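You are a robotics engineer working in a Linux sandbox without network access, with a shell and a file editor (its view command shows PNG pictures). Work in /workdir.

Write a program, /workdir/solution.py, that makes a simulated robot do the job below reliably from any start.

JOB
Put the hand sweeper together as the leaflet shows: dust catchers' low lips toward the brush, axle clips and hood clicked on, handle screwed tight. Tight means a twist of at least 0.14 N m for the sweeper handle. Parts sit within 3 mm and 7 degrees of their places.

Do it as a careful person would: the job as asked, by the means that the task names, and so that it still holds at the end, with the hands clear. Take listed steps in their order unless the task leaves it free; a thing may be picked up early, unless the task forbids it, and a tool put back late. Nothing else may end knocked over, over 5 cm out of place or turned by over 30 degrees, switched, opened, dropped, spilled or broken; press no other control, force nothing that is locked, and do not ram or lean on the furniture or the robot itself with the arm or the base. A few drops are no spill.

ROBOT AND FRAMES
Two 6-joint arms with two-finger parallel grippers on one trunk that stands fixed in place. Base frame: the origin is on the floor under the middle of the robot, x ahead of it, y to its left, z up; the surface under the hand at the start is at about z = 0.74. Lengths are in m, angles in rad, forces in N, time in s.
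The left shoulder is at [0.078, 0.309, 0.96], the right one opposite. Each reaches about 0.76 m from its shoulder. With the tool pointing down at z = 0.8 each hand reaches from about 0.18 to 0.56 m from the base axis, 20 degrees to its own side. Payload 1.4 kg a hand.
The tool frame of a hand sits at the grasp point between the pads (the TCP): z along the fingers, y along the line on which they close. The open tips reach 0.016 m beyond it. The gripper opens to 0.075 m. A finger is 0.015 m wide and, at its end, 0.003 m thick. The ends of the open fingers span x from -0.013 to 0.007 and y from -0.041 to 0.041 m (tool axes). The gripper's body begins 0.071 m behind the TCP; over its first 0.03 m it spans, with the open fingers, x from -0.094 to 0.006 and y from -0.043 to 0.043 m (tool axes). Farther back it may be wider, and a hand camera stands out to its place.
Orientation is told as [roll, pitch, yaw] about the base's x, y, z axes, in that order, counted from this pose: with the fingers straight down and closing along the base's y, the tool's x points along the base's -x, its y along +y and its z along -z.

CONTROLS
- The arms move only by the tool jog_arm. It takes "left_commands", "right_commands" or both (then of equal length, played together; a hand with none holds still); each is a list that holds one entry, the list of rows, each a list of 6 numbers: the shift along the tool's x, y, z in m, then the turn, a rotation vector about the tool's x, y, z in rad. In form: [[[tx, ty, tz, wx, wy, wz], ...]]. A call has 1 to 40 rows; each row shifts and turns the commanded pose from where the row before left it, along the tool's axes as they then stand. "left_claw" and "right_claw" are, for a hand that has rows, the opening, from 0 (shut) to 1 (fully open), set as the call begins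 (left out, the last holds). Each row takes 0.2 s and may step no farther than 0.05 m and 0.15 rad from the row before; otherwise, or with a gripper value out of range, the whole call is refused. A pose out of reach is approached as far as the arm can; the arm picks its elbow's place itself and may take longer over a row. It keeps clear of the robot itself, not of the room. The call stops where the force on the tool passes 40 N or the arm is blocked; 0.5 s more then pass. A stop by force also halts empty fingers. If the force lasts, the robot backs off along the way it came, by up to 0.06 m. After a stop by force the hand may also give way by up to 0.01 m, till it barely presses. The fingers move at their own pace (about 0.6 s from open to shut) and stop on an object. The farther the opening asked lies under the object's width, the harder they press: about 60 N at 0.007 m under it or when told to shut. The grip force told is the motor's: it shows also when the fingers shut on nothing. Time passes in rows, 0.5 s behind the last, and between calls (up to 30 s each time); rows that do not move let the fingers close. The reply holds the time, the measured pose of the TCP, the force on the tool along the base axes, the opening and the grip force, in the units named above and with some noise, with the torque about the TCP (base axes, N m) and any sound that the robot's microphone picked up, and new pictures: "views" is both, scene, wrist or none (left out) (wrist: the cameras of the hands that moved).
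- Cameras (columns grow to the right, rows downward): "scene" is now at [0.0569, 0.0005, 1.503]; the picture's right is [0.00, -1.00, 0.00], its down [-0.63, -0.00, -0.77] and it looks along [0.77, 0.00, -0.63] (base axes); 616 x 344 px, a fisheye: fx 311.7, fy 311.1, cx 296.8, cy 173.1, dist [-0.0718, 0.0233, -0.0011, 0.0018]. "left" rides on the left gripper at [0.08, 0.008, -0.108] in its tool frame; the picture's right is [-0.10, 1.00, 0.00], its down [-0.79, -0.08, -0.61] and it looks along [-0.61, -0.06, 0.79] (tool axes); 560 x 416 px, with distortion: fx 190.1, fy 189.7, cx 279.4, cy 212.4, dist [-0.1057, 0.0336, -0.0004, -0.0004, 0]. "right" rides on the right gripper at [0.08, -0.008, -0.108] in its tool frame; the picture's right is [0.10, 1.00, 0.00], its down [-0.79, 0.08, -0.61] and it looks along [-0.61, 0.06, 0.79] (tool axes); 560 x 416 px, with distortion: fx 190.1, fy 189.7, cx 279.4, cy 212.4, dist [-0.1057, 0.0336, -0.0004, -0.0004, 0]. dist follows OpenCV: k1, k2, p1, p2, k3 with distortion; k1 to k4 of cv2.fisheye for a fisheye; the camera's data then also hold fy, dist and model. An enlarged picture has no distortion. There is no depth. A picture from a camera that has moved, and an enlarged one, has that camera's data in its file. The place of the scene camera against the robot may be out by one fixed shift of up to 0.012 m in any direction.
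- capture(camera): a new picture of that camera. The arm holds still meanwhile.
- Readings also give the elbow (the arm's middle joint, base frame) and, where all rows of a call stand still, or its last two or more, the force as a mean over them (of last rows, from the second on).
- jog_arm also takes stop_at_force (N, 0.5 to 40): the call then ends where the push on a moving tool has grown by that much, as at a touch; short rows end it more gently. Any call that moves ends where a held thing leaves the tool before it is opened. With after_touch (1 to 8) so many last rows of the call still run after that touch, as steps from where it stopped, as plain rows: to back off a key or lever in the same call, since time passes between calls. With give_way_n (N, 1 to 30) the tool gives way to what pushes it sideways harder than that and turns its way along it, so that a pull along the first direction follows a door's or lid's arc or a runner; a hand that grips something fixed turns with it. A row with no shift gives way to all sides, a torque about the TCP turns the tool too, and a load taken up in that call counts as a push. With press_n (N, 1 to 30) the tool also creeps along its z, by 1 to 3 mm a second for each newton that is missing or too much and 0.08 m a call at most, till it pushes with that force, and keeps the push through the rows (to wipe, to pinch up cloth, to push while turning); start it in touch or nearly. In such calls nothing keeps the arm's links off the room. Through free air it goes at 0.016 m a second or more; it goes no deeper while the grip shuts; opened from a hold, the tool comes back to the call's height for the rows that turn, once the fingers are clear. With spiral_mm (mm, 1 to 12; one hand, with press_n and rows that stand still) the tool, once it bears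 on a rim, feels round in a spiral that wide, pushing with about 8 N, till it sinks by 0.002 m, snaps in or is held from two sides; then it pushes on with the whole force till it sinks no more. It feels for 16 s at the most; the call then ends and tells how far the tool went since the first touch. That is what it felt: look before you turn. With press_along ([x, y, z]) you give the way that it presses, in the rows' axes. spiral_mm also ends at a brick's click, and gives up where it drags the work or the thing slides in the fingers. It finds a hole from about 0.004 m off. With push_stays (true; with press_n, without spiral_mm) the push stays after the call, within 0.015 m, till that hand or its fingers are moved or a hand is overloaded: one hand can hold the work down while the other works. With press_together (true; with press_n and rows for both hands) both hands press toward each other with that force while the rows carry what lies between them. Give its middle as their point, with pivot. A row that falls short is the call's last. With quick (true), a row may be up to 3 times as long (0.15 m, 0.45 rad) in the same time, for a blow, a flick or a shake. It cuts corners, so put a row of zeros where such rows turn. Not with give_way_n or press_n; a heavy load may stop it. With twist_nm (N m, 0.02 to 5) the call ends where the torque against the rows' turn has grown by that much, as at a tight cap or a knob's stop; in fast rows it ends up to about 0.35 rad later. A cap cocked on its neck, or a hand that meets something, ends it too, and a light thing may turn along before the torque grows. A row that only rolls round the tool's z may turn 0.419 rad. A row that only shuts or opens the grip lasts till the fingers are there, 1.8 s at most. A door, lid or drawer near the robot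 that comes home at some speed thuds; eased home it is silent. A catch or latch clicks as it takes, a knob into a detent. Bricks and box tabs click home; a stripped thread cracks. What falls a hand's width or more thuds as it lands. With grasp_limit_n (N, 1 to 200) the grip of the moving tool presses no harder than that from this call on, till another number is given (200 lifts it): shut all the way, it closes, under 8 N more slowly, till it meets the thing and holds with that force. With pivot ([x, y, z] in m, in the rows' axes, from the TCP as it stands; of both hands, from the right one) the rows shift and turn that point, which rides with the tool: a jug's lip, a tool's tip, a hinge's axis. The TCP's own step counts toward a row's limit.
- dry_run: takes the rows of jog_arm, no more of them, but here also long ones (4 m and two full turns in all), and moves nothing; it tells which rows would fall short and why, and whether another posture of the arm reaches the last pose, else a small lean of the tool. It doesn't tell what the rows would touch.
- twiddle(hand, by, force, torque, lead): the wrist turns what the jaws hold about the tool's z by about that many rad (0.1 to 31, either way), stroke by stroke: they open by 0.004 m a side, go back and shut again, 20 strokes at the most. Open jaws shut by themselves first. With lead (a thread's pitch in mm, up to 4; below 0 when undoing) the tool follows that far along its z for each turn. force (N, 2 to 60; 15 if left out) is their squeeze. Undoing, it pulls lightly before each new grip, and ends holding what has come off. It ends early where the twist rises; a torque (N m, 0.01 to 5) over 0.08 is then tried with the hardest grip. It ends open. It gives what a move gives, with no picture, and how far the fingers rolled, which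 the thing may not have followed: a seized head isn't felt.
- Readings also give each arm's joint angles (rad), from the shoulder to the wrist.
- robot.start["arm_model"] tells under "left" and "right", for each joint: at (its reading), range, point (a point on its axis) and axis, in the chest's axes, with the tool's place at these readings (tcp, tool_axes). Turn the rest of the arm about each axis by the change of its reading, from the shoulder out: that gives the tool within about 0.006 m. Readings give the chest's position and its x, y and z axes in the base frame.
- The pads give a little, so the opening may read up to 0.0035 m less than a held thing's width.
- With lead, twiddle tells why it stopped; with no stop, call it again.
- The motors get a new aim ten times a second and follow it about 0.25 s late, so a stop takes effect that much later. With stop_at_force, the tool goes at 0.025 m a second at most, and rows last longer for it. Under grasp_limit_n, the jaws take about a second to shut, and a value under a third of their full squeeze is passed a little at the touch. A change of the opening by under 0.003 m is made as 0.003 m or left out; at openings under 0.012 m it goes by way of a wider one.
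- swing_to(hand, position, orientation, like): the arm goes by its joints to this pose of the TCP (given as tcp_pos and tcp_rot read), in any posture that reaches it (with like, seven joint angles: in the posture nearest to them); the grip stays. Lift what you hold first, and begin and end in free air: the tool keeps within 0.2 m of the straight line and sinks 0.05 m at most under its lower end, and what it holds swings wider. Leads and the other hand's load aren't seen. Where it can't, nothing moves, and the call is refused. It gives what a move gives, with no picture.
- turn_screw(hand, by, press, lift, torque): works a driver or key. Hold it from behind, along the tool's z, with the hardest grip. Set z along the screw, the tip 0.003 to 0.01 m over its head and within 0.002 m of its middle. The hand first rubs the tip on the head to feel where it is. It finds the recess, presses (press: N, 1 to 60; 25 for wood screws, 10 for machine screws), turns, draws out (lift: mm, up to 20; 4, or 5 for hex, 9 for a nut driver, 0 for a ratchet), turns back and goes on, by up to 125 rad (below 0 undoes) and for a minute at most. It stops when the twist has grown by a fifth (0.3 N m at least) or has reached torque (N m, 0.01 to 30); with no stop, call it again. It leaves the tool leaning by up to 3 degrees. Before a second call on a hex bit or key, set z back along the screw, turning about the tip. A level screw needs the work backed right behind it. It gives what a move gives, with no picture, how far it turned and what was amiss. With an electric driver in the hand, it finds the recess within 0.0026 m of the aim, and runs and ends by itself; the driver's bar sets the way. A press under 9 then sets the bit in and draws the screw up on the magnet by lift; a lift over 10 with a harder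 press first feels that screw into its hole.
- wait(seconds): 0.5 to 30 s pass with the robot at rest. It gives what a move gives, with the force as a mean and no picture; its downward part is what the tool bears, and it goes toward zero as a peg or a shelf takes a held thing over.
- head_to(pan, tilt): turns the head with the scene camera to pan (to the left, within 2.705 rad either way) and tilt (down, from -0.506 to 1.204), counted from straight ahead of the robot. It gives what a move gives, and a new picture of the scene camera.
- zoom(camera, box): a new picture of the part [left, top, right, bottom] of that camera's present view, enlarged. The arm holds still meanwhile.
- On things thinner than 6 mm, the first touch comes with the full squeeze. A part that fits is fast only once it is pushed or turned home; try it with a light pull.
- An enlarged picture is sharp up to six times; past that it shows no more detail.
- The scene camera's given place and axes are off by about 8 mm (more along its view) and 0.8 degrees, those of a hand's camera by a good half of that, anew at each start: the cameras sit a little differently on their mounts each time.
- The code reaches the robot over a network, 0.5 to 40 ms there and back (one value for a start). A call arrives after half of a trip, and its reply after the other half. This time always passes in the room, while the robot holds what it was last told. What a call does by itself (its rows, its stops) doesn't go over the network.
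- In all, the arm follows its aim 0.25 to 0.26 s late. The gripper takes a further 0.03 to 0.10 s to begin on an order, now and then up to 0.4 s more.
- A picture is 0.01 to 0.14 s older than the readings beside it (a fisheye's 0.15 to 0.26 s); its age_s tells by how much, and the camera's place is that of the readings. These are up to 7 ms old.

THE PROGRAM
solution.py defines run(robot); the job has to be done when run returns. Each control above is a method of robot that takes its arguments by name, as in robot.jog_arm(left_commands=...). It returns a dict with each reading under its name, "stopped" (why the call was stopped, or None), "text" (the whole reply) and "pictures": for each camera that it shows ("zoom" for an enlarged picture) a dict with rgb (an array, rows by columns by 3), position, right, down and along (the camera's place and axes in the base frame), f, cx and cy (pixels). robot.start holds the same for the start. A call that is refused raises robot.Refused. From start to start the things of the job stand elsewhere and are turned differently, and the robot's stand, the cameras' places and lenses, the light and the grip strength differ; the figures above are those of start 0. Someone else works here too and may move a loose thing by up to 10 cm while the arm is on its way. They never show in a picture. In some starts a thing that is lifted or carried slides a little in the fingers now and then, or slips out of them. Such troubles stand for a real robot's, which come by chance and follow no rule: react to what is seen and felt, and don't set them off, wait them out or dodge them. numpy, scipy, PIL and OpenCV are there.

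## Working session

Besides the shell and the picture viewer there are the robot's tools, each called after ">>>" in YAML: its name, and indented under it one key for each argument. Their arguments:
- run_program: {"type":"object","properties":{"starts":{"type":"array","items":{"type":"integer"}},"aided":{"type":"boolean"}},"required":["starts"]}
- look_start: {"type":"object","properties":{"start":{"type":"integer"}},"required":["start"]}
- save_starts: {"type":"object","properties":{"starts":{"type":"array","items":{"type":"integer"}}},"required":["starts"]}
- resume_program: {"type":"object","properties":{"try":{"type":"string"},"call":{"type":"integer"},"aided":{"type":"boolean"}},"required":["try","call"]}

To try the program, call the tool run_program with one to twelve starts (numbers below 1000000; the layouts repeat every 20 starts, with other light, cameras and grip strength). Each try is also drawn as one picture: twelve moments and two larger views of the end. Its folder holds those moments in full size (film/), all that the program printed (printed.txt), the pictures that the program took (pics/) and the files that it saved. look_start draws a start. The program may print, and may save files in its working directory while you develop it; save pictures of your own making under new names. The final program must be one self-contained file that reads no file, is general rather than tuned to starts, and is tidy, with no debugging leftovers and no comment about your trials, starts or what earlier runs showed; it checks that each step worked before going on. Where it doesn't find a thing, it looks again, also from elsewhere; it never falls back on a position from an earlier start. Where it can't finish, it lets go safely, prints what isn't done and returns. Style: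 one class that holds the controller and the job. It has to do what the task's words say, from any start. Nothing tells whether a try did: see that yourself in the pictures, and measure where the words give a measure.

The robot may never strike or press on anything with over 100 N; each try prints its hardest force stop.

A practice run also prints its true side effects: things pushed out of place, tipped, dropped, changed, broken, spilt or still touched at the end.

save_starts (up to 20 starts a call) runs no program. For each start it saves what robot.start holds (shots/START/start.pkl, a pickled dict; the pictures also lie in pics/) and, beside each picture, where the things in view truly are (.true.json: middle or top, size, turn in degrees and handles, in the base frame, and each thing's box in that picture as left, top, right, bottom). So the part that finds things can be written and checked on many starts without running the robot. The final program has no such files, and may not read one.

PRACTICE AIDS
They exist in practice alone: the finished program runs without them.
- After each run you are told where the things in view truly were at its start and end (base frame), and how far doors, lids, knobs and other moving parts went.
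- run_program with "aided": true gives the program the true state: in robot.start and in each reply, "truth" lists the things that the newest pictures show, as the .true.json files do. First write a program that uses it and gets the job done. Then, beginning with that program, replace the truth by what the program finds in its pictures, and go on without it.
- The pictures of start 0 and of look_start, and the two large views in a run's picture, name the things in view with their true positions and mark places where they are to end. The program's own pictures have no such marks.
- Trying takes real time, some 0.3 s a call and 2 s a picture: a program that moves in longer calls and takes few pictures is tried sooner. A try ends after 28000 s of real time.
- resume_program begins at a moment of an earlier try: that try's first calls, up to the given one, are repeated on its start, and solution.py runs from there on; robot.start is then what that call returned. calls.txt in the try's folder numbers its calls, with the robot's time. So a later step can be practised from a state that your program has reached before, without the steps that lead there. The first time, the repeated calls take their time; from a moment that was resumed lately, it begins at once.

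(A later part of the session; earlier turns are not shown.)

```bash
cd /workdir; sed -n 420,980p src/d_job.py | head -c 29000
```

```text
        """Measure how the hand holds its load, which may have slid or swung between the pads."""
        part, pad, best = arm.load, shifted(self.where(arm), self.where(arm)[:3, :3] @ PAD), None
        for wide in (slack, 4):
            spread = np.minimum(wide * np.array([1.5, 0.6, 1.5, 1, 3, 1]), [9, 1, 9, 1.5, 20, 1.5])
            fit = wide_fit(view, [(part.form, part.pose)], self.bodies(part), pad, spread)
            if not best or fit.share > best.share + 0.08:
                best = fit
            if best.share > 0.62:
                break
        seen = best.share > 0.38 and best.count > 15
        if seen:
            part.pose = upright(part.kind, best.motion @ part.pose, part.pose[:3, 2])
            arm.grip = inverse(self.where(arm)) @ part.pose
        return seen

    # ------------------------------------------------------------ planning

    def strain(self, arm, tool):
        """How near a tool pose lies to the end of the arm's range: 0 well within, over 5 beyond it."""
        tool = self.board @ tool
        joints, stretch = joints_of(arm.side, tool)
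        joints = joints - arm.offsets
        spare = np.minimum(joints - JOINT_LOW, JOINT_HIGH - joints)
        spare[2] = 1 if stretch > 200 and joints[2] > JOINT_LOW[2] + 0.05 else 0
        strain = max((stretch - 470) / 7.5, (0.25 - spare.min()) * 28, 0)
        return max(strain, (22 - trunk_room(arm.side, joints)) / 2.5) if tool[0, 3] < 420 and strain < 6 else strain

    def ways(self, part, place, pairs):
        """Those (arm, hold) pairs with which a part can be taken from or put at a pose, each with its cost."""
        found, bodies = [], self.bodies(part) + [(SURROUNDINGS, pose())]
        for arm, hold in pairs:
            tool, lenient = place @ hold.tool, float(arm.load is part or part.awkward)
            if (place[:3, :3] @ hold.way)[2] > -0.4:
                continue
            strain = self.strain(arm, tool)
            if strain < 5 + lenient:
                nearby = [shifted(tool, -HOVER * place[:3, :3] @ hold.way), shifted(tool, 30 * Z)]
                nearby += [place @ step @ hold.tool for step in hold.onward]
                strain = max(strain, *(self.strain(arm, each) for each in nearby))
            if strain < 5 + lenient:
                centres, radii = hand_balls(round(hold.width + JAW_PLAY))
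                room = clearance(bodies, carry(tool, centres[~TIPS]), radii[~TIPS], 8)
                tips = clearance(bodies, carry(tool, centres[TIPS]) + 3 * Z, radii[TIPS], 8)
                if room > 1.5 - 1.5 * lenient and tips > 1.8 - 1.5 * lenient:
                    cost = (hold.cost + strain + strain ** 2 / 5 + max(8 - room, 0) + 2 * max(3.5 - tips, 0)
                            + part.failed[arm.side, id(hold)])
                    found.append(SimpleNamespace(arm=arm, hold=hold, place=place, cost=cost))
        return found

    def meeting(self, giver, taker):
        """The cost and the pose in the air at which a part can go from one hand to the other, or None."""
        centres, radii = hand_balls(round(taker.hold.width + JAW_PLAY))
        hand = hand_shape(round(giver.hold.width + JAW_PLAY)), giver.hold.tool
        if clearance([hand], carry(taker.hold.tool, centres), radii) < 7:
            return None
        left, right = (way.hold.tool[:3, 2] for way in sorted((giver, taker), key=lambda way: way.arm.side))
        across, up = unit(right - left), -unit(right + left)
        axes, choices = np.array([np.cross(across, up), across, up]), []
        for pitch, yaw, roll in itertools.product((-40, -20, 0), (-25, 0, 25), (-15, 0, 15)):
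            place = inverse(self.board) @ pose(MEETING, turn(yaw * Z) @ turn(pitch * Y) @ turn(roll * X) @ axes)
            strain = sum(self.strain(way.arm, shifted(place @ way.hold.tool, -back * place[:3, :3] @ way.hold.way))
                         for way in (giver, taker) for back in (0, 50))
            choices.append((strain + (abs(pitch + 20) + abs(yaw) + abs(roll)) / 40, place))
        for cost, place in sorted(choices, key=lambda choice: choice[0])[:4]:
            if cost < 6 and all(self.room(way.arm, place @ way.hold.tool, 60, 20, alone=True) > 15
                                for way in (giver, taker)):
                return cost, place
        return None

    def route(self, starts, ends):
        """The cheapest way from one of starts to one of ends, by one hand or from hand to hand, or None."""
        routes = [SimpleNamespace(cost=start.cost + end.cost, first=start, then='put', place=end.place)
                  for start in starts for end in ends if start.arm is end.arm and start.hold is end.hold]
        pairs = sorted(((start.cost + end.cost + 8, start, end) for start in starts for end in ends
                        if start.arm is not end.arm), key=lambda pair: pair[0])
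        for cost, start, end in pairs[:60]:
            if any(route.cost < cost for route in routes):
                break
            met = self.meeting(start, end)
            if met:
                routes.append(SimpleNamespace(cost=cost + met[0], first=start, then='pass', place=met[1], taker=end))
        return min(routes, key=lambda route: route.cost, default=None)

    def free_places(self, part, lies):
        """Poses in which a part can be laid on the bare board, the nearest first."""
        taken, used, found = np.zeros((1200, 600), np.uint8), collections.Counter(), []
        for form, place in self.bodies(part):
            for corners in (carry(place, hull) for hull in form.hulls):
                if corners[:, 2].max() > 2:
                    cv2.fillConvexPoly(taken, cv2.convexHull((corners[:, :2] + (300, 600)).astype(np.int32)), 1)
        taken = cv2.dilate(taken, cv2.getStructuringElement(cv2.MORPH_ELLIPSE, (19, 19)))
        for lie, yaw in itertools.product(lies, range(0, 360, 30)):
            lie = turned(lie, yaw * Z)
            outline = carry(lie, part.form.dots)[:, :2].astype(int)
            for x, y in itertools.product(range(-120, 121, 40), range(-360, 361, 36)):
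                feet = outline + (x, y)
                if (np.abs(feet) < (158, 400)).all() and not taken[feet[:, 1] + 600, feet[:, 0] + 300].any():
                    found.append((norm((x, y) - part.pose[:2, 3]) + 2 * abs(x - HANDY), yaw, shifted(lie, (x, y, 0))))
        for _, yaw, place in sorted(found, key=lambda item: item[0]):
            slot = yaw, round(place[2, 1]), round(place[1, 3] / 150)
            used[slot] += 1
            if used[slot] == 1:
                yield place

    def strokes(self, part):
        """Strokes of a fingertip that would bring a part to a handier place, the most useful first, with costs."""
        dots, bodies, found = carry(part.pose, part.form.dots), self.bodies(part), []
        outline = carry(inverse(part.pose), np.c_[dots[:, :2], dots[:, 2].clip(0) + 5])
        pairs = [(arm, hold) for arm in self.arms for hold in part.kind.holds]
        for yaw, share in itertools.product(range(0, 360, 30), (0.1, 0.5, 0.9)):
            way = turn(yaw * Z) @ X
            across = dots @ np.cross(Z, way)
            off = np.abs(across - across.min() - share * np.ptp(across))
            touch = dots[np.argmin(dots @ way + 3 * off)]
            place, length = part.pose, 0
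            while length < 60 and clearance(bodies, carry(place, outline), 0, 1) > -3:
                place, length = pushed(part.form, place, touch + length * way, 5 * way), length + 5
            if length >= 20 and (np.abs(carry(place, part.form.middle)[:2]) < BOARD_HALF - 15).all():
                place = laid_flat(place[:3, 3] + 1000 * Z, part.kind, place)
                cost = min([grasp.cost for grasp in self.ways(part, place, pairs)], default=20)
                gain = abs(part.pose[0, 3] - HANDY) - abs(place[0, 3] - HANDY)
                found.append((cost - gain / 15, touch, way, length, place))
        return sorted(found, key=lambda stroke: stroke[0])

    def way_to_drag(self, part):
        """The best route for dragging a part to a handier place with the shut fingertips, or None."""
        centres, radii = hand_balls(0)
        routes = []
        for cost, touch, way, length, place in self.strokes(part):
            if any(route.cost < DRAGGING_COST + cost + 4 for route in routes):
                break
            pairs = []
            for arm, aside, tilt, roll in itertools.product(self.arms, (-25, 0, 25), HOOK_TILTS, (-60, 0, 60)):
                out = touch - carry(inverse(self.board), first_joint(arm.side))
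                axes = turn((math.degrees(math.atan2(out[1], out[0])) + aside) * Z) @ turn(-tilt * Y) @ turn(roll * Z)
                tips = centres[TIPS] @ (axes @ DOWN).T
                tool, run_up = pose([*touch[:2], 3] - tips[tips[:, 2].argmin()], axes @ DOWN), 0
                while clearance([(part.form, part.pose)], carry(tool, centres), radii, 4) < 3.5 and run_up < 40:
                    tool, run_up = shifted(tool, -3 * way), run_up + 3
                stroke = (length + run_up - 4) * way
                pairs.append((arm, SimpleNamespace(
                    tool=inverse(part.pose) @ tool, way=-part.pose[2, :3], width=-JAW_PLAY, stroke=stroke,
                    cost=run_up / 4 + abs(roll) / 50, onward=[pose(stroke @ part.pose[:3, :3])])))
            for hook in self.ways(part, part.pose, pairs):
                end = shifted(part.pose @ hook.hold.tool, hook.hold.stroke)
                if clearance(self.bodies(part), carry(end, centres), radii, 3) > 2:
                    routes.append(SimpleNamespace(cost=DRAGGING_COST + cost + hook.cost, first=hook, then='drag',
                                                  place=place))
        return min(routes, key=lambda route: route.cost, default=None)

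    def plan(self, part, goal):
        """The cheapest route of a part to its goal, if need be with a stop on the board."""
        sort = part.kind
        pairs = [(arm, hold) for arm in self.arms for hold in sort.holds]
        held = [(arm, altered(arm.hold, tool=inverse(arm.grip))) for arm in self.arms if arm.load is part]
        starts = [SimpleNamespace(arm=arm, hold=hold, cost=0) for arm, hold in held] or [
            way for twin in (sort.twins if sort is HANDLE or sort.spin and not part.stands else [pose()])
            for way in self.ways(part, part.pose @ twin, pairs)]
        place = shifted(self.frame.pose @ goal, sort.drop * Z)
        ends = [end for twin in sort.twins
                for end in self.ways(part, place @ twin, [pair for pair in pairs + held if pair[1].final])]
        routes = list(filter(None, [self.route(starts, ends)]))
        if starts and not (routes and routes[0].cost < 25):
            for place in itertools.islice(self.free_places(part, sort.flat), 80):
                lay = min(((start.cost + way.cost, start) for start in starts
                           for way in self.ways(part, place, [(start.arm, start.hold)])),
                          key=lambda pair: pair[0], default=None)
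                onward = lay and self.route(self.ways(part, place, pairs), ends)
                if onward:
                    routes.append(SimpleNamespace(cost=lay[0] + onward.cost + 10, first=lay[1], then='lay',
                                                  place=place))
                if len(routes) > 8:
                    break
        route = min(routes, key=lambda route: route.cost, default=None)
        if held or part.stands:
            return route
        if route:
            stretch = joints_of(route.first.arm.side, self.board @ route.first.place @ route.first.hold.tool)[1]
            if stretch < FAR_PICK or part.drags > 1:
                return route
        return self.way_to_drag(part) or route

    # ------------------------------------------------------------ handling

    def close_in(self, arm, part, hold):
        """Bring the open fingers round a part by sight."""
        self.park(self.other(arm))
        if arm.astray:
            self.park(arm)
        part.failed[arm.side, id(hold)] += 2
        opening, planned = hold.width + JAW_PLAY, part.pose
        tool, table = part.pose @ hold.tool, self.sensitivity(arm)[:3]
        wary = 3 * math.sqrt(np.trace(table @ self.doubt @ table.T))
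        above = shifted(tool, -20 * part.pose[:3, :3] @ hold.way + 25 * Z)
        while self.room(arm, above, opening, 60, alone=True) < min(wary + 12, 45) and above[2, 3] < 200:
            above = shifted(above, 10 * Z)
        self.travel(arm, above, opening=opening)
        self.find_again(self.look(arm, part), part)
        part.pose = upright(part.kind, part.pose, planned[:3, 2])
        moved_by = gap(planned, part.pose)
        if norm(moved_by[:3]) > 15 or norm(moved_by[3:]) > 12:
            raise Setback(f'the {part.kind.name} lies otherwise than it seemed')
        for _ in range(3):
            back = -HOVER * part.pose[:3, :3] @ hold.way
            self.move(arm, shifted(part.pose @ hold.tool, back), 0.5)
            self.settle(arm)
            view = self.look(arm, part)
            if not self.refit(view, part, 2, 2):
                self.find_again(view, part)
            part.pose = upright(part.kind, part.pose, planned[:3, 2])
            if norm(gap(self.where(arm), shifted(part.pose @ hold.tool, back))[:3]) < 4:
                break
        self.move(arm, part.pose @ hold.tool, 0.15, free=False)
        self.settle(arm)
        if gap(self.where(arm), part.pose @ hold.tool)[2] < -3:
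            self.shift(arm, back)
            raise Setback(f'the fingers do not get down to the {part.kind.name}')

    def pick(self, arm, part, hold):
        self.close_in(arm, part, hold)
        self.grip(arm, part, hold, part.pose)
        self.shift(arm, 30 * Z)
        self.check_load(arm, self.look(arm, part), 2)

    def drag(self, arm, part, hold, place):
        """Set the shut fingertips beside a part and drag it to about this place."""
        part.drags += 1
        self.close_in(arm, part, hold)
        self.shift(arm, hold.stroke, 0.15)
        part.pose = place
        self.shift(arm, 45 * Z - 12 * unit(hold.stroke))
        self.find_again(self.look(arm, part), part)

    def grip(self, arm, part, hold, place):
        """Shut the fingers on a part. They centre it and square it to themselves."""
        grip = inverse(self.where(arm)) @ place
        self.set_jaws(arm, 0, grasp_limit_n=200)
        if not holds(arm, hold):
            self.set_jaws(arm, hold.width + JAW_PLAY)
            self.shift(arm, -35 * place[:3, :3] @ hold.way)
            raise Setback(f'the fingers missed the {part.kind.name}')
        closing, pad = grip[:3, :3] @ hold.tool[:3, 1], carry(grip @ hold.tool, PAD)
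        arm.grip = shifted(turned(grip, np.degrees(np.cross(closing, Y)), pad), -pad[1] * Y)
        arm.load, arm.hold, arm.unseen, part.goal, part.stands = part, hold, 0, None, False
        self.note_pose(arm, arm.told)

    def check_load(self, arm, view, slack=1.0):
        """See and feel that the load is still there."""
        arm.unseen = 0 if holds(arm, arm.hold) and self.refit_load(view, arm, slack) else arm.unseen + 1
        if not holds(arm, arm.hold) or arm.unseen > 2:
            arm.unsure = True
            raise Setback(f'the {arm.load.kind.name} is not in the fingers as it was')

    def let_go(self, arm, play=9):
        """Take the strain off the joints, then open the fingers."""
        arm.load, arm.push, arm.goal, arm.lead = None, 0, arm.joints, np.zeros(6)
        self.send(arm, [joints_of(arm.side, arm.told)[0]])
        self.set_jaws(arm, max(arm.hold.width + play, 13), 2)

    def hand_over(self, giver, place, taker, hold):
        """Hold the load up for the other hand, which closes in on it by sight."""
        part = giver.load
        self.travel(giver, place @ inverse(giver.grip), pace=0.7)
        self.check_load(giver, self.look(giver, part))
        self.travel(taker, shifted(part.pose @ hold.tool, -75 * part.pose[:3, :3] @ hold.way),
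                    opening=hold.width + JAW_PLAY)
        error = np.eye(4)
        for spread, back in ((5, 26), (2, 22), (1.5, 0)):
            view = self.look(taker, part)
            fit = fit_part(view, part.kind, error @ part.pose, self.bodies(part), spread, spread)
            if fit.share < 0.5:
                raise Setback(f'the {taker.side} hand does not see the {part.kind.name}')
            error = fit.pose @ inverse(part.pose)
            self.move(taker, shifted(fit.pose @ hold.tool, -back * fit.pose[:3, :3] @ hold.way), 0.4 if back else 0.15)
        self.grip(taker, part, hold, fit.pose)
        self.let_go(giver, JAW_PLAY)
        self.shift(giver, -60 * part.pose[:3, :3] @ giver.hold.way, 0.4)
        self.park(giver)
        self.check_load(taker, self.look(taker, part), 2)

    def lay_down(self, arm, place):
        part = arm.load
        self.travel(arm, shifted(place, 25 * Z) @ inverse(arm.grip), pace=0.7)
        self.check_load(arm, self.look(arm, part))
        self.move(arm, shifted(place, -Z) @ inverse(arm.grip), 0.15, free=False)
        self.let_go(arm)
        part.pose = place
        self.shift(arm, 35 * Z)

    def line_up(self, arm, goal):
        """Hold the load just over a pose in the frame, by sight."""
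        above = shifted(goal, (arm.load.kind.entry + 10) * Z)
        for _ in range(5):
            self.move(arm, self.frame.pose @ above @ inverse(arm.grip), 0.3)
            view = self.look(arm, arm.load)
            self.refit_frame(view)
            self.check_load(arm, view, 0.5)
            miss = gap(arm.load.pose, self.frame.pose @ above)
            if view.sure and norm(miss[:2]) < 2.5 and miss[2] < 3 and norm(miss[3:]) < 1.3:
                break
        if not view.sure:
            raise Setback('the frame is not seen well enough')
        self.square_up(arm, self.frame.pose @ above)
        miss = gap(arm.load.pose, self.frame.pose @ above)
        if norm(miss[:2]) > 7 or norm(miss[3:]) > 5:
            arm.unsure = True
            raise Setback(f'the {arm.load.kind.name} cannot be lined up in this grip')

    def sink(self, arm, place):
        """Lower the load into the frame in stages, pushing lightly where it sticks. Tells whether it got there."""
        sort = arm.load.kind
        for height in (7, 4, 1.5):
            self.glide(arm, shifted(place, (sort.entry + height) * Z))
        for height in [*np.arange(sort.entry - 3, sort.drop + 2, -6), sort.drop - 1]:
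            self.glide(arm, shifted(place, height * Z))
            deep_enough = place[2, 3] + max(height + 3.5, sort.down)
            pushes = [SEATING_PUSH] + [SLOT_PUSH] * (sort is COMB and not self.on_clip(arm))
            while arm.load.pose[2, 3] > deep_enough - FLEX * max(arm.push - SEATING_PUSH, 0):
                if not pushes:
                    return False
                arm.push = max(arm.push, pushes.pop(0))
                self.drive(arm, [arm.goal] * 2, free=False)
        return holds(arm, arm.hold)

    def on_clip(self, arm):
        """Whether a load that goes between the axle clips has got no lower than their tops."""
        return arm.load.kind in (CATCHER, COMB) and gap(self.frame.pose, arm.load.pose)[2] > CLIP_TOP - 5

    def clicked(self):
        return 'snap' in self.heard or 'click' in self.heard

    def press(self, arm):
        """Push the load straight down, harder and harder, till it clicks."""
        start, per_newton, push = arm.joints, give(arm.side, arm.joints, arm.grip[:3, 3], -1), 8
        while not self.clicked() and push < 50 and norm(arm.force) < 37 and holds(arm, arm.hold):
            push += min(6, 38.5 - norm(arm.force))
            with contextlib.suppress(Setback):  # A hard push may count as being blocked, which ends it.
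                self.send(arm, [start + push * per_newton] * 2)
        if norm(gap(arm.aim, arm.told)[:3]) > 20:
            with contextlib.suppress(Setback):
                self.send(arm, [start + share * push * per_newton for share in (0.6, 0.3, 0.1, 0)])
        arm.goal, arm.lead = start, np.zeros(6)

    def fit_in(self, arm, place):
        """Sink the load into its place, and click it on or start its thread if it is so made. Tells whether it went."""
        sort, self.heard = arm.load.kind, ''
        there = self.sink(arm, place)
        if there and sort.clicks and not self.clicked():
            self.press(arm)
        if there and sort is HANDLE:
            arm.push = THREAD_PUSH
            self.swing(arm, self.where(arm), np.arange(-5, -FIRST_TURN - 1, -5), 0.5)
            there = arm.load.pose[2, 3] < place[2, 3] + sort.drop + 4
        return self.clicked() if sort.clicks else there

    def swing(self, arm, tool, yaws, pace):
        """Take the hand round the boss, through a tool pose turned by each of yaws."""
        path = [self.joints_for(arm, turned(tool, yaw * Z, self.frame.pose[:3, 3])) for yaw in yaws]
        self.drive(arm, path, pace, free=False)

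    def put(self, arm, place, goal):
        """Bring the load to its place in the frame, let go, and see that it sits."""
        part, sort = arm.load, arm.load.kind
        seat = inverse(self.frame.pose) @ shifted(place, -sort.drop * Z)
        self.travel(arm, shifted(self.frame.pose @ seat, (sort.entry + 20) * Z) @ inverse(arm.grip), pace=0.7)
        self.check_load(arm, self.look(arm, part))
        asides, along = [aside for aside in ASIDES if sort is not COMB or not aside[1]], 0
        for _ in ASIDES:
            aimed = shifted(seat, asides[0] + along * Y)
            self.line_up(arm, aimed)
            before = arm.load.pose
            if self.fit_in(arm, self.frame.pose @ aimed):
                break
            if self.on_clip(arm):  # The end that has landed on it is now the higher one.
                along -= 0.6 * np.sign(gap(before, arm.load.pose)[3])
            else:
                asides.append(asides.pop(0))
            arm.push = 0
            self.move(arm, shifted(self.frame.pose @ seat, (sort.entry + 20) * Z) @ inverse(arm.grip))
            if arm.astray:
                raise Setback(f'the {sort.name} does not click on')
        else:
            arm.unsure = True
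            raise Setback(f'the {sort.name} catches on the frame')
        self.let_go(arm)
        part.pose, part.goal = shifted(self.frame.pose @ seat, sort.drop * Z * (sort is HANDLE)), goal
        self.shift(arm, -45 * self.where(arm)[:3, 2] if sort is HANDLE else 36 * Z)
        if not sort.clicks:
            self.check_seat(arm, part)

    def check_seat(self, arm, part):
        """See that a fitted part sits in its place, if need be from a second point; if not, it is loose again."""
        for step in (None, 20 * Z + 15 * Y):
            if step is not None:
                self.shift(arm, step, 0.4)
            view = self.look(arm, part)
            near, far = (fit_part(view, part.kind, part.pose, self.bodies(part), *spread)
                         for spread in ((0.7, 1), (4, 6)))
            if near.share > 0.3 and (far.share < max(near.share + 0.12, 0.6) or sits(part.kind, far.pose, part.pose)):
                if near.share > 0.6 and part.kind is CATCHER:
                    part.pose = shifted(part.pose, np.clip(gap(part.pose, near.pose)[:3], -1.1, 1.1) * [0.5, 1, 0])
                return
        seat, goal, part.pose, part.goal = part.pose, part.goal, far.pose, None
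        self.find_again(view, part)
        if not sits(part.kind, part.pose, seat):
            raise Setback(f'the {part.kind.name} does not sit in its place')
        part.pose, part.goal = seat, goal

    def advance(self, sort, goal):
        """The next step in taking a part of this kind to a goal in the frame. Tells whether it is there."""
        loose = [arm.load for arm in self.arms if arm.load] or [
            part for part in self.parts if part.kind is sort and part.goal is None and part.pose is not None]
        in_the_way = [part for part in loose if (np.abs(gap(self.frame.pose, part.pose)[:2]) < (76, 110)).all()]
        routes = [(route, part) for part in in_the_way or loose[:2] for route in [self.plan(part, goal)] if route]
        if not routes:
            for arm in self.arms:
                arm.unsure = bool(arm.load)
            for part in loose:
                part.awkward = True
                part.pose = part.pose if part.stands or any(arm.load is part for arm in self.arms) else None
            raise Setback(f'no {sort.name} is found within reach')
        route, part = min(routes, key=lambda pair: pair[0].cost)
        arm = route.first.arm
        if route.then == 'drag':
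            self.drag(arm, part, route.first.hold, route.place)
        elif arm.load is None:
            part.pose = route.first.place
            self.pick(arm, part, route.first.hold)
        elif route.then == 'pass':
            self.hand_over(arm, route.place, route.taker.arm, route.taker.hold)
        elif route.then == 'lay':
            self.lay_down(arm, route.place)
        else:
            self.put(arm, route.place, goal)
        return part.goal is goal

    def widest_stroke(self, part):
        """The arm, the hold and the yaws, clockwise from above, of the widest easy stroke on the standing handle."""
        yaws, choices = np.arange(170, -171, -10), []
        places = [shifted(self.frame.pose @ part.goal, 3 * Z) @ pose(axes=turn(yaw * Z)) for yaw in yaws]
        finals = [altered(hold, onward=[]) for hold in HANDLE.holds if hold.final]
        for arm, hold in itertools.product(self.arms, finals):
            costs = [min([way.cost for way in self.ways(part, place, [(arm, hold)])], default=99) for place in places]
            choices += [(max(costs[first:first + count]) - 0.8 * count, arm, hold, yaws[first:first + count])
                        for count in range(3, 14) for first in range(len(yaws) - count)]
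        cost, *stroke = min(choices, key=lambda choice: choice[0])
        if cost > 50:
            raise Setback('no hand can turn the handle')
        return stroke

    def tighten(self, part):
        """Screw the handle down stroke by stroke, with a grip that slips at a safe twist. Tells whether it is tight."""
        arm, hold, yaws = self.widest_stroke(part)
        arm.hold = hold
        self.park(self.other(arm))
        tool = shifted(self.frame.pose @ part.goal, 3 * Z) @ arm.hold.tool
        first = turned(tool, yaws[0] * Z, self.frame.pose[:3, 3])
        self.travel(arm, shifted(first, -55 * first[:3, 2]), opening=arm.hold.width + JAW_PLAY)
        for back in (25, 0):
            self.look(arm, part)
            self.move(arm, shifted(first, -back * first[:3, 2]), 0.3)
        squeeze, stiff, height = THREAD_SQUEEZE, 0, np.inf
        for _ in range(2200 // (yaws[0] - yaws[-1])):
            self.set_jaws(arm, 0, 1, grasp_limit_n=squeeze)
            if not holds(arm, arm.hold):
                raise Setback('the fingers missed the handle')
            arm.push = THREAD_PUSH
            self.swing(arm, tool, yaws[1:], 0.9)
            twist = arm.twist - FREE_TWIST
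            self.let_go(arm, JAW_PLAY)
            seen = self.refit(self.look(arm, part), part, (0.5, 0.5, 2), 0.5)
            before, height = height, (inverse(self.frame.pose @ part.goal) @ part.pose)[2, 3]
            stiff = stiff + 1 if twist > TIGHT else 0
            if twist > 2 * TIGHT and stiff > 1 and (height < 2.3 or not seen):
                self.shift(arm, -55 * self.where(arm)[:3, 2], 0.4)
                return True
            stalled = seen and before - height < 0.3 * THREAD_PITCH * (yaws[0] - yaws[-1]) / 360
            if twist < 2 * TIGHT and (stiff or stalled and height < 2.3):
                squeeze = min(squeeze + 7, 2.5 * THREAD_SQUEEZE)
            self.swing(arm, tool, yaws[-2::-1], 1.2)
        raise Setback('the handle does not come tight')

    def recover(self):
        """Get back to a known state: empty hands clear, a doubtful load put down, and lost parts found."""
        for arm in self.arms:
            arm.push = 0
            if arm.load and (arm.unsure or not holds(arm, arm.hold)):
                part, arm.unsure = arm.load, False
                if arm.opening > 1:
                    self.set_down(arm)
                    self.find_again(self.look(arm, part), part)
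                else:
                    arm.load, part.pose = None, None
        for arm in self.arms:
            if not arm.parked and (arm.astray or not arm.load):
                self.shift(arm, 40 * (Z if arm.load else -self.where(arm)[:3, 2]), 0.4)
                self.park(arm)
        if any(part.pose is None for part in self.parts) and not any(arm.load for arm in self.arms):
            self.search()

    def set_down(self, arm):
        """Lower a load onto the bare board, as it would lie or else as it hangs, and let go."""
        part, hold = arm.load, altered(arm.hold, tool=inverse(arm.grip))
        hanging = shifted(pose(axes=part.pose[:3, :3]), -Z * (par
```

```bash
cd /workdir; sed -n 420,980p src/d_job.py | tail -c +29001
```

```text
t.form.dots @ part.pose[2, :3]).min())
        for lies in (part.kind.flat, [hanging]):
            for place in self.free_places(part, lies):
                if self.ways(part, place, [(arm, hold)]):
                    self.travel(arm, shifted(place, 40 * Z) @ hold.tool, pace=0.7)
                    self.move(arm, place @ hold.tool, 0.15, free=False)
                    self.let_go(arm, 20)
                    self.shift(arm, -45 * place[:3, :3] @ hold.way)
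                    return
        raise Setback(f'there is no place to put the {part.kind.name} down')

    def insist(self, step, *details):
        """Repeat a step till it tells that it is done, recovering from setbacks."""
        setbacks, shaken = 0, False
        for _ in range(30):
            try:
                if shaken:
                    self.recover()
                shaken = False
                if step(*details):
                    return
            except Setback:
                setbacks, shaken = setbacks + 1, True
                if setbacks > MOST_SETBACKS:
                    raise
        raise Setback('the steps lead nowhere')

    def get_ready(self):
        self.spot_missing(self.survey(first=True))
        for arm in self.arms:
            self.find_mount(arm)
        for arm in (self.right, self.left):
            self.scout(arm, 50, 190)
        return True

    def assemble(self):
        for sort in LEAFLET:
            for goal in sort.goals:
                if not any(part.goal is goal for part in self.parts):
                    self.insist(self.advance, sort, goal)
        self.insist(self.tighten, next(part for part in self.parts if part.kind is HANDLE))

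    def run(self):
        try:
            self.insist(self.get_ready)
            self.assemble()
            print('The sweeper is put together.')
        except (Setback, self.robot.Refused) as trouble:
            left = [part.kind.name for part in self.parts if part.goal is None] or ['tightening the handle']
            print(f"Not done: {', '.join(left)} ({trouble}).")
        for arm in self.arms:
            try:
                if arm.load:
                    self.set_down(arm)
                self.park(arm)
            except (Setback, self.robot.Refused) as trouble:
                print(f'The {arm.side} hand is not clear: {trouble}.')
```

```bash
cd /workdir; cat src/c_vision.py
```

```text
# ---------------------------------------------------------------- pictures

FACET = 4.5  # How far the outline of a faceted rod may lie from where a ray meets it.


def view_of(picture):
    """A picture with its lens and the camera's pose as the robot reports it."""
    axes = np.array([picture['right'], picture['down'], picture['along']], float).T
    told = pose(np.array(picture['position']) * 1000, Rotation.from_matrix(axes).as_matrix())
    rgb = np.asarray(picture['rgb'], np.float32)
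    return SimpleNamespace(
        rgb=rgb, size=np.array(rgb.shape[1::-1]), told=told, pose=told,
        focal=np.array([picture['f'], picture.get('fy', picture['f'])]),
        centre=np.array([picture['cx'], picture['cy']]),
        model=picture.get('model'), dist=picture.get('dist'), hidden_by=[])


def to_pixels(view, local):
    """Pixels of points given in the camera's axes."""
    flat = local[..., :2] / np.maximum(local[..., 2:], 1e-3)
    r2, k = (flat ** 2).sum(-1, keepdims=True), view.dist
    if view.model == 'fisheye':
        r = np.sqrt(r2) + 1e-9
        t = np.arctan(r)
        flat = flat * t / r * (1 + k[0] * t ** 2 + k[1] * t ** 4 + k[2] * t ** 6 + k[3] * t ** 8)
    elif view.model:
        mixed = 2 * flat[..., :1] * flat[..., 1:] * [k[2], k[3]] + (r2 + 2 * flat ** 2) * [k[3], k[2]]
        flat = flat * (1 + k[0] * r2 + k[1] * r2 ** 2 + k[4] * r2 ** 3) + mixed
    return flat * view.focal + view.centre


def pixels_of(view, points):
    return to_pixels(view, carry(inverse(view.pose), points))


def inside(view, pixels, margin=3):
    return ((pixels >= margin) & (pixels <= view.size - 1 - margin)).all(-1)


def colours_at(image, pixels):
    flat = pixels.reshape(-1, 2).astype(np.float32)
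    count = len(flat)
    flat = np.resize(flat, (count // 1024 + 1, 1024, 2))
    found = cv2.remap(image, flat, None, cv2.INTER_LINEAR, borderMode=cv2.BORDER_REPLICATE)
    return found.reshape(-1, image.shape[2])[:count].reshape(pixels.shape[:-1] + (image.shape[2],))


def colour_changes(paint, normal):
    """Two changes of colour to expect between pairs of surfaces, as shares of their brightness.

    The first holds in even light. The second tells vivid paints from others by hue, whatever the light,
    and lets steel gleam before whatever lies beyond the board.
    """
    plain = PAINTS[paint]
    shaded = plain * (0.58 + 0.42 * normal[..., 2:])
    even = by_hue = shaded[1] - shaded[0]
    for own, sign in ((0, -1), (1, 1)):
        other, vivid = unit(plain[1 - own]), np.isin(paint[own], VIVID)[:, None]
        hue = plain[own] - (plain[own] * other).sum(1, keepdims=True) * other
        by_hue = np.where(vivid, sign * 1.5 * hue, by_hue)
        even = np.where(vivid & (paint[0] == paint[1])[:, None], 0.6 * even, even)
    shiny = (paint == STEEL) & (paint[::-1] == TABLE)
    gleam = np.where(shiny[1], 1, -1)[:, None] * (1.3 * PAINTS[STEEL] - PAINTS[TABLE])
    by_hue = np.where(shiny.any(0)[:, None], gleam, by_hue)
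    return np.stack([even, by_hue], 1) / (np.linalg.norm(shaded.sum(0), axis=1) / 2 + 40)[:, None, None]


def edge_samples(view, bodies, others, spacing=5.0, most=1500):
    """Points on the visible edges of bodies, with the change of colour expected across each."""
    eye, found = view.pose[:3, 3], []
    for form, place in bodies:
        a, b = carry(place, form.edges[:, 0]), carry(place, form.edges[:, 1])
        front = np.einsum('ekc,ec->ek', form.edges[:, 2:] @ place[:3, :3].T, eye - a) > 0
        wanted = np.where(form.smooth, front[:, 0] != front[:, 1], front.any(1))
        counts = np.linalg.norm(np.cross(unit(a - eye), unit(b - eye)), axis=1) * view.focal[0] / spacing
        counts = (counts + np.arange(len(a)) * 0.618 % 1).astype(int) * wanted
        edge = np.repeat(np.arange(len(a)), counts)
        share = (np.arange(len(edge)) - (np.cumsum(counts) - counts)[edge] + 0.5) / counts[edge]
        found.append(np.c_[a[edge] + share[:, None] * (b - a)[edge], unit(b - a)[edge],
                           np.where(form.smooth[edge], FACET, 0.5)])
    found = np.concatenate(found)
    local = carry(inverse(view.pose), found[:, :3])
    found = found[(local[:, 2] > 0.4 * np.linalg.norm(local, axis=1)) & inside(view, to_pixels(view, local))]
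    if len(found) > 3 * most:
        found = found[np.linspace(0, len(found) - 1, 3 * most).astype(int)]
    points, along = found[:, :3], found[:, 3:6]
    distance, sight = np.linalg.norm(points - eye, axis=1), unit(points - eye)
    aside = unit(np.cross(sight, along)) / view.focal[0]
    count = len(points)
    depth, normal, paint, _ = cast(list(bodies) + list(others), eye,
                                   unit(np.concatenate([sight + k * aside for k in (-0.1, 0.1, -1.5, 1.5)])))
    depth, paint, normal = depth.reshape(4, count), paint.reshape(4, count), normal.reshape(4, count, 3)
    change, beyond = colour_changes(paint[:2], normal[:2]), colour_changes(paint[2:], normal[2:])
    contrast = np.linalg.norm(change, axis=2).max(1)
    wide = (beyond * unit(change)).sum(2).max(1) > 0.6 * contrast
    good = ((np.abs(depth[:2].min(0) - distance) < found[:, 6] + distance / view.focal[0]) & (contrast > 0.12)
            & wide & (paint != UNKNOWN).all(0))
    pixels = pixels_of(view, points[good])
    tangent = unit(pixels_of(view, points[good] + 0.01 * along[good]) - pixels)
    across = tangent[:, ::-1] * [1, -1]
    across *= np.sign((across * (pixels_of(view, points[good] + aside[good]) - pixels)).sum(1))[:, None]
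    return SimpleNamespace(points=points[good], pixels=pixels, across=across, change=unit(change[good]),
                           weight=np.minimum(contrast[good] / 0.4, 1))


def edge_candidates(view, samples, reach, blur=0.8):
    """Offsets and strengths of the picture's edges along each sample's normal."""
    steps = np.arange(-reach - 1, reach + 1.01, 0.5)
    along = samples.across[:, ::-1] * [1, -1]
    line = samples.pixels[:, None] + steps[:, None] * samples.across[:, None]
    image = cv2.GaussianBlur(view.rgb, (0, 0), blur)
    colours = sum(colours_at(image, line + k * along[:, None]) for k in (-1.5, 0, 1.5)) / 3
    slope = np.einsum('nsc,nkc->nsk', colours[:, 2:] - colours[:, :-2], samples.change).max(2)
    left, mid, right = slope[:, :-2], slope[:, 1:-1], slope[:, 2:]
    relative = mid / (np.linalg.norm(colours[:, 2:-2], axis=2) + 40) * blur
    strength = np.where((mid > left) & (mid >= right) & (relative > 0.015),
                        relative / (np.abs(relative) + 0.06), 0)
    offset = steps[2:-2] + 0.25 * np.clip((left - right) / np.minimum(left - 2 * mid + right, -1e-6), -1, 1)
    best = np.argsort(-strength, axis=1)[:, :6]
    return np.take_along_axis(offset, best, 1), np.take_along_axis(strength, best, 1)


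def pixel_motion(view, points, pivot):
    """How the pixels of points move with a small shift and turn along the axes of pivot."""
    base, columns = pixels_of(view, points), []
    for k in range(6):
        nudge = pivot @ screw(np.eye(6)[k] * 0.01) @ inverse(pivot)
        columns.append((pixels_of(view, carry(nudge, points)) - base) / 0.01)
    return np.stack(columns, -1)


def moved(bodies, motion):
    return [(form, motion @ place) for form, place in bodies]


def rough_fit(view, bodies, others, pivot, spread, guesses=3):
    """Rigid motions of bodies, within spread, that lay their edges roughly on the picture's."""
    samples = edge_samples(view, bodies, others, 6.0)
    if len(samples.points) < 15:
        return [np.eye(4)]
    some = np.linspace(0, len(samples.points) - 1, min(len(samples.points), 350)).astype(int)
    motion = pixel_motion(view, samples.points[some], pivot) * spread
    flat = motion.reshape(-1, 6)
    sizes, ways = np.linalg.eigh(flat.T @ flat / len(some))
    sizes = np.sqrt(np.maximum(sizes, 1e-6))
    change = unit(samples.change[some].sum(1))
    wanted = (samples.across[some, :, None] * change[:, None]).reshape(-1, 6).astype(np.float32)
    chance = np.random.default_rng(0)
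    found, width = np.zeros((1, 6)), np.ones(6)
    for blur, count, keep in ((5, 4000, 30), (3.5, 2000, 20), (2.2, 1500, 12), (1.4, 1200, 12)):
        image = cv2.GaussianBlur(view.rgb, (0, 0), blur)
        scale = blur / 8 / (np.linalg.norm(image, axis=2, keepdims=True) + 40)
        slopes = np.dstack([cv2.Sobel(image, -1, 1, 0), cv2.Sobel(image, -1, 0, 1)]) * scale
        trials = np.r_[found, found[np.arange(count) % len(found)]
                       + (chance.normal(size=(count, 6)) * width) @ ways.T]
        at = np.rint(samples.pixels[some] + (trials @ flat.T).reshape(len(trials), -1, 2)).astype(int)
        at = np.clip(at, 0, view.size - 1)
        slope = np.einsum('knc,nc->kn', slopes[at[..., 1], at[..., 0]], wanted)
        score = (slope / (np.abs(slope) + 0.04)) @ samples.weight[some] / samples.weight[some].sum()
        order, found = np.argsort(0.002 * (trials ** 2).sum(1) - score), []
        for trial in trials[order[:400]]:
            if len(found) < keep and all(norm((trial - other) @ ways * sizes) > blur for other in found):
                found.append(trial)
        found, width = np.array(found), np.minimum(0.7, 0.5 * blur / sizes)
    return [pivot @ screw(trial * spread) @ inverse(pivot) for trial in found[:guesses]]


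def match(candidates, expected, width):
    """The likeliest edge for each sample, as its offset and a weight."""
    offset, strength = candidates
    worth = strength / (1 + ((offset - expected[:, None]) / width) ** 2) ** 2
    best = worth.argmax(1)[:, None]
    return np.take_along_axis(offset, best, 1)[:, 0], np.take_along_axis(worth, best, 1)[:, 0]


def fine_fit(views, bodies, others, pivot, spread, motion=np.eye(4), reaches=(6, 3), spacing=4.0):
    """The rigid motion of bodies that lays their edges on those of the pictures.

    spread is how far they may be from where they are given, along and about the axes of pivot.
    The result tells the motion, the share of the edges that were found, and the covariance that is left.
    """
    result = SimpleNamespace(motion=motion, share=0.0, count=0, doubt=np.diag(np.square(spread)))
    prior = np.diag(1 / np.square(spread))
    for reach in reaches:
        rows, weights, offsets, strengths = [], [], [], []
        for view in views:
            samples = edge_samples(view, moved(bodies, motion), others + view.hidden_by, spacing)
            if len(samples.points):
                rows.append(np.einsum('nck,nc->nk', pixel_motion(view, samples.points, motion @ pivot),
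                                      samples.across))
                offset, strength = edge_candidates(view, samples, reach)
                offsets.append(offset)
                strengths.append(strength)
                weights.append(samples.weight)
        if sum(map(len, rows)) < 8:
            return result
        rows, weights = np.concatenate(rows), np.concatenate(weights)
        candidates = np.concatenate(offsets), np.concatenate(strengths)
        so_far, step = screw_of(inverse(pivot) @ motion @ pivot), np.zeros(6)
        for width in np.geomspace(reach, 0.9, 9):
            offset, worth = match(candidates, rows @ step, width)
            weighted = rows.T * worth * weights / (1 + width)
            step = np.linalg.solve(weighted @ rows + prior, weighted @ offset - prior @ so_far)
        motion = screw(screw_of(motion @ pivot @ screw(step) @ inverse(pivot)))
        near = (np.abs(candidates[0] - (rows @ step)[:, None]) < 1.2) & (candidates[1] > 0.3)
        result = SimpleNamespace(motion=motion, share=near.any(1) @ weights / weights.sum(), count=len(rows),
                                 doubt=np.linalg.inv(weighted @ rows + prior))
    return result


def wide_fit(view, bodies, others, pivot, spread):
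    """The best fit from several rough guesses."""
    guesses = [np.eye(4)] + rough_fit(view, bodies, others + view.hidden_by, pivot, spread)
    best = max((fine_fit([view], bodies, others, pivot, spread, guess, (6,), 7.0) for guess in guesses),
               key=lambda fit: fit.share)
    return fine_fit([view], bodies, others, pivot, spread, best.motion, (5, 3))


def rays_of(view, pixels):
    """Directions, over the board, in which a camera sees these pixels."""
    flat = (pixels - view.centre) / view.focal
    for _ in range(12 if view.model else 0):
        flat = np.clip(flat + (pixels - to_pixels(view, np.c_[flat, np.ones(len(flat))])) / view.focal, -3, 3)
    return unit(np.c_[flat, np.ones(len(flat))]) @ view.pose[:3, :3].T


def tint(rgb):
    """Colour coordinates in which shade counts for little."""
    red, green, blue = np.moveaxis(np.log(np.asarray(rgb, float) + 8), -1, 0)
    return np.stack([1.5 * (red - green), blue - green, 0.3 * green], -1)


def paint_map(view, bodies, step):
    """For every step-th pixel: the paint seen there, and the place, paint and body that are expected."""
    grid = np.stack(np.meshgrid(*[np.arange(0, size, step) for size in view.size]), -1)
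    rays = rays_of(view, grid.reshape(-1, 2))
    depth, normal, paint, owner = cast(bodies + view.hidden_by, view.pose[:3, 3], rays)
    colours = cv2.GaussianBlur(view.rgb, (0, 0), 0.8)[::step, ::step].reshape(-1, 3)
    wood = (paint == WOOD) & (normal[:, 2] > 0.9)
    if wood.sum() > 200:
        colours = colours * PAINTS[WOOD] / np.median(colours[wood], axis=0)
    apart = np.linalg.norm(tint(colours)[:, None] - tint([rgb for _, rgb in PALETTE]), axis=2)
    seen, size = np.array([paint for paint, _ in PALETTE])[apart.argmin(1)], grid.shape[:2]
    seen[wood & (seen == TABLE)] = BLUE
    return SimpleNamespace(seen=seen.reshape(size),
                           places=(view.pose[:3, 3] + depth[:, None] * rays).reshape(size + (3,)),
                           expected=paint.reshape(size), hidden=(owner >= len(bodies)).reshape(size))


def silhouette(view, form, place, step):
    """A body's outline, filled, at every step-th pixel, and where its upper left corner lies."""
    hulls = [cv2.convexHull((pixels_of(view, carry(place, corners)) / step).astype(np.float32))[:, 0]
             for corners in form.hulls]
    corner = np.floor(np.concatenate(hulls).min(0)) - 1
    image = np.zeros(np.clip(np.concatenate(hulls).max(0) - corner + 3, 1, 600).astype(int)[::-1], np.uint8)
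    for hull in hulls:
        cv2.fillConvexPoly(image, np.rint((hull - corner) * 16).astype(np.int32), 1, shift=4)
    return image.astype(np.float32), corner


def sightings(view, sort, bodies, step=3):
    """Poses, the likeliest first, in which a part of this kind would explain paint that bodies don't."""
    paints = paint_map(view, bodies, step)
    explained = cv2.dilate(np.isin(paints.expected, sort.paints).astype(np.uint8), np.ones((3, 3))) > 0
    open_ = ~explained & ~paints.hidden
    mask = np.isin(paints.seen, sort.paints) & open_ & (np.abs(paints.places[..., :2]) < SEARCHED).all(2)
    mask = cv2.morphologyEx(mask.astype(np.uint8), cv2.MORPH_OPEN, np.ones((2, 2)))
    votes = np.where(mask > 0, 1, np.where(open_, -0.7, 0)).astype(np.float32)
    count, blobs = cv2.connectedComponents(cv2.dilate(mask, np.ones((5, 5))))
    sizes = np.bincount(blobs[mask > 0], minlength=count)
    eye, found = view.pose[:3, 3], []
    for blob in np.argsort(-sizes)[:4]:
        if sizes[blob] < 12:
            break
        chosen = (blobs == blob) & (mask > 0)
        rows, columns = np.nonzero(chosen)
        middle = np.median(paints.places[chosen], axis=0)
        floor = max(middle[2], 0)
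        for lie in sort.lies + sort.leaning:
            for yaw in range(0, sort.period, 6):
                place = shifted(turned(lie, Z * yaw), [*middle[:2], floor])
                image, corner = silhouette(view, sort.form, place, step)
                high, wide = image.shape
                if image.sum() < 4:
                    continue
                window = np.pad(votes, ((high, high), (wide, wide)))[rows.min():rows.max() + 2 * high,
                                                                     columns.min():columns.max() + 2 * wide]
                _, score, _, at = cv2.minMaxLoc(cv2.matchTemplate(window, image, cv2.TM_CCORR))
                slide = (np.array(at) + [columns.min() - wide, rows.min() - high] - corner) * step
                ray = rays_of(view, pixels_of(view, place[None, :3, 3]) + slide)[0]
                place[:3, 3] = eye + ray * (place[2, 3] - eye[2]) / min(ray[2], -0.05)
                found.append((score / math.sqrt(image.sum()), score / image.sum(), place))
    return [place for _, cover, place in sorted(found, key=lambda item: -item[0]) if cover > 0.15]


def rested(view, form, place, bodies):
    """A pose slid along the line of sight till the body lies on the others."""
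    up = view.pose[:3, 3] - place[:3, 3]
    up /= up[2]
    place = shifted(place, up * (TABLE_TOP - carry(place, form.dots)[:, 2].min()))
    for _ in range(45):
        if clearance(bodies, carry(place, form.dots), 0, 1) > -2.5:
            break
        place = shifted(place, 2 * up)
    return place


def weighed(fit, place, bonus=0.0):
    fit.pose, fit.worth = fit.motion @ place, (fit.share + bonus) * min(fit.count, 400) ** 0.2
    return fit


def fit_part(view, sort, place, bodies, shift, tilt):
    """A part's pose in a picture, from a guess that may be out by shift mm and, about its own axes, tilt degrees."""
    spread = np.r_[np.broadcast_to(shift, 3), np.broadcast_to(tilt, 3)].astype(float)
    if sort.spin is not None:
        spread[3 + sort.spin] = 0.01
    return weighed(wide_fit(view, [(sort.form, place)], bodies, place, spread), place)


def laid_flat(eye, sort, place):
    """The pose, on the same line of sight from eye, in which a part would lie flat on the board or the table."""
    place = upright(sort, place)
    lie = max(sort.lies, key=lambda lie: lie[2, :3] @ place[2, :3])
    (a, b), (c, d) = place[:2, :3] @ lie[:2, :3].T
    middle = carry(place, sort.form.middle)
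    lie = turned(lie, Z * math.degrees(math.atan2(c - b, a + d)))
    height = carry(lie, sort.form.middle)[2] + TABLE_TOP * (np.abs(middle[:2]) > BOARD_HALF).any()
    return shifted(lie, eye + (middle - eye) * (height - eye[2]) / (middle[2] - eye[2]) - carry(lie, sort.form.middle))


def fit_loose(view, sort, place, bodies, spread):
    """The best fit of a loose part: lying flat, which is likelier, or leaning on something."""
    fits, tried = [fit_part(view, sort, place, bodies, spread, (*sort.lean, spread))], []
    for flat in (laid_flat(view.pose[:3, 3], sort, guess) for guess in (fits[0].pose, place)):
        if all(norm(gap(flat, other)) > 2 for other in tried):
            tried.append(flat)
            fit = wide_fit(view, [(sort.form, flat)], bodies, pose(flat[:3, 3]), [spread, spread, .4, .7, .7, spread])
            dots = carry(fit.motion @ flat, sort.form.dots)
            fits.append(weighed(fit, flat, 0.07 if clearance(bodies, dots, 0, 1) > -2 else -0.1))
    return max(fits, key=lambda fit: fit.worth)


def spot(view, sort, bodies):
    """The best fit of a part of this kind that is in the picture and not among bodies, or None."""
    tried, fits = [], []
    for place in sightings(view, sort, bodies)[:60]:
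        if len(tried) < 6 and all(norm(gap(place, b)[:3]) > 12 or norm(gap(place, b)[3:]) > 14 for b in tried):
            tried.append(place)
            fits.append(fit_loose(view, sort, rested(view, sort.form, place, bodies), bodies, 3.5))
    for fit in sorted(fits, key=lambda fit: -fit.worth)[:2]:
        fits.append(fit_loose(view, sort, fit.pose, bodies, 3))
    return max(fits, key=lambda fit: fit.worth, default=None)
```

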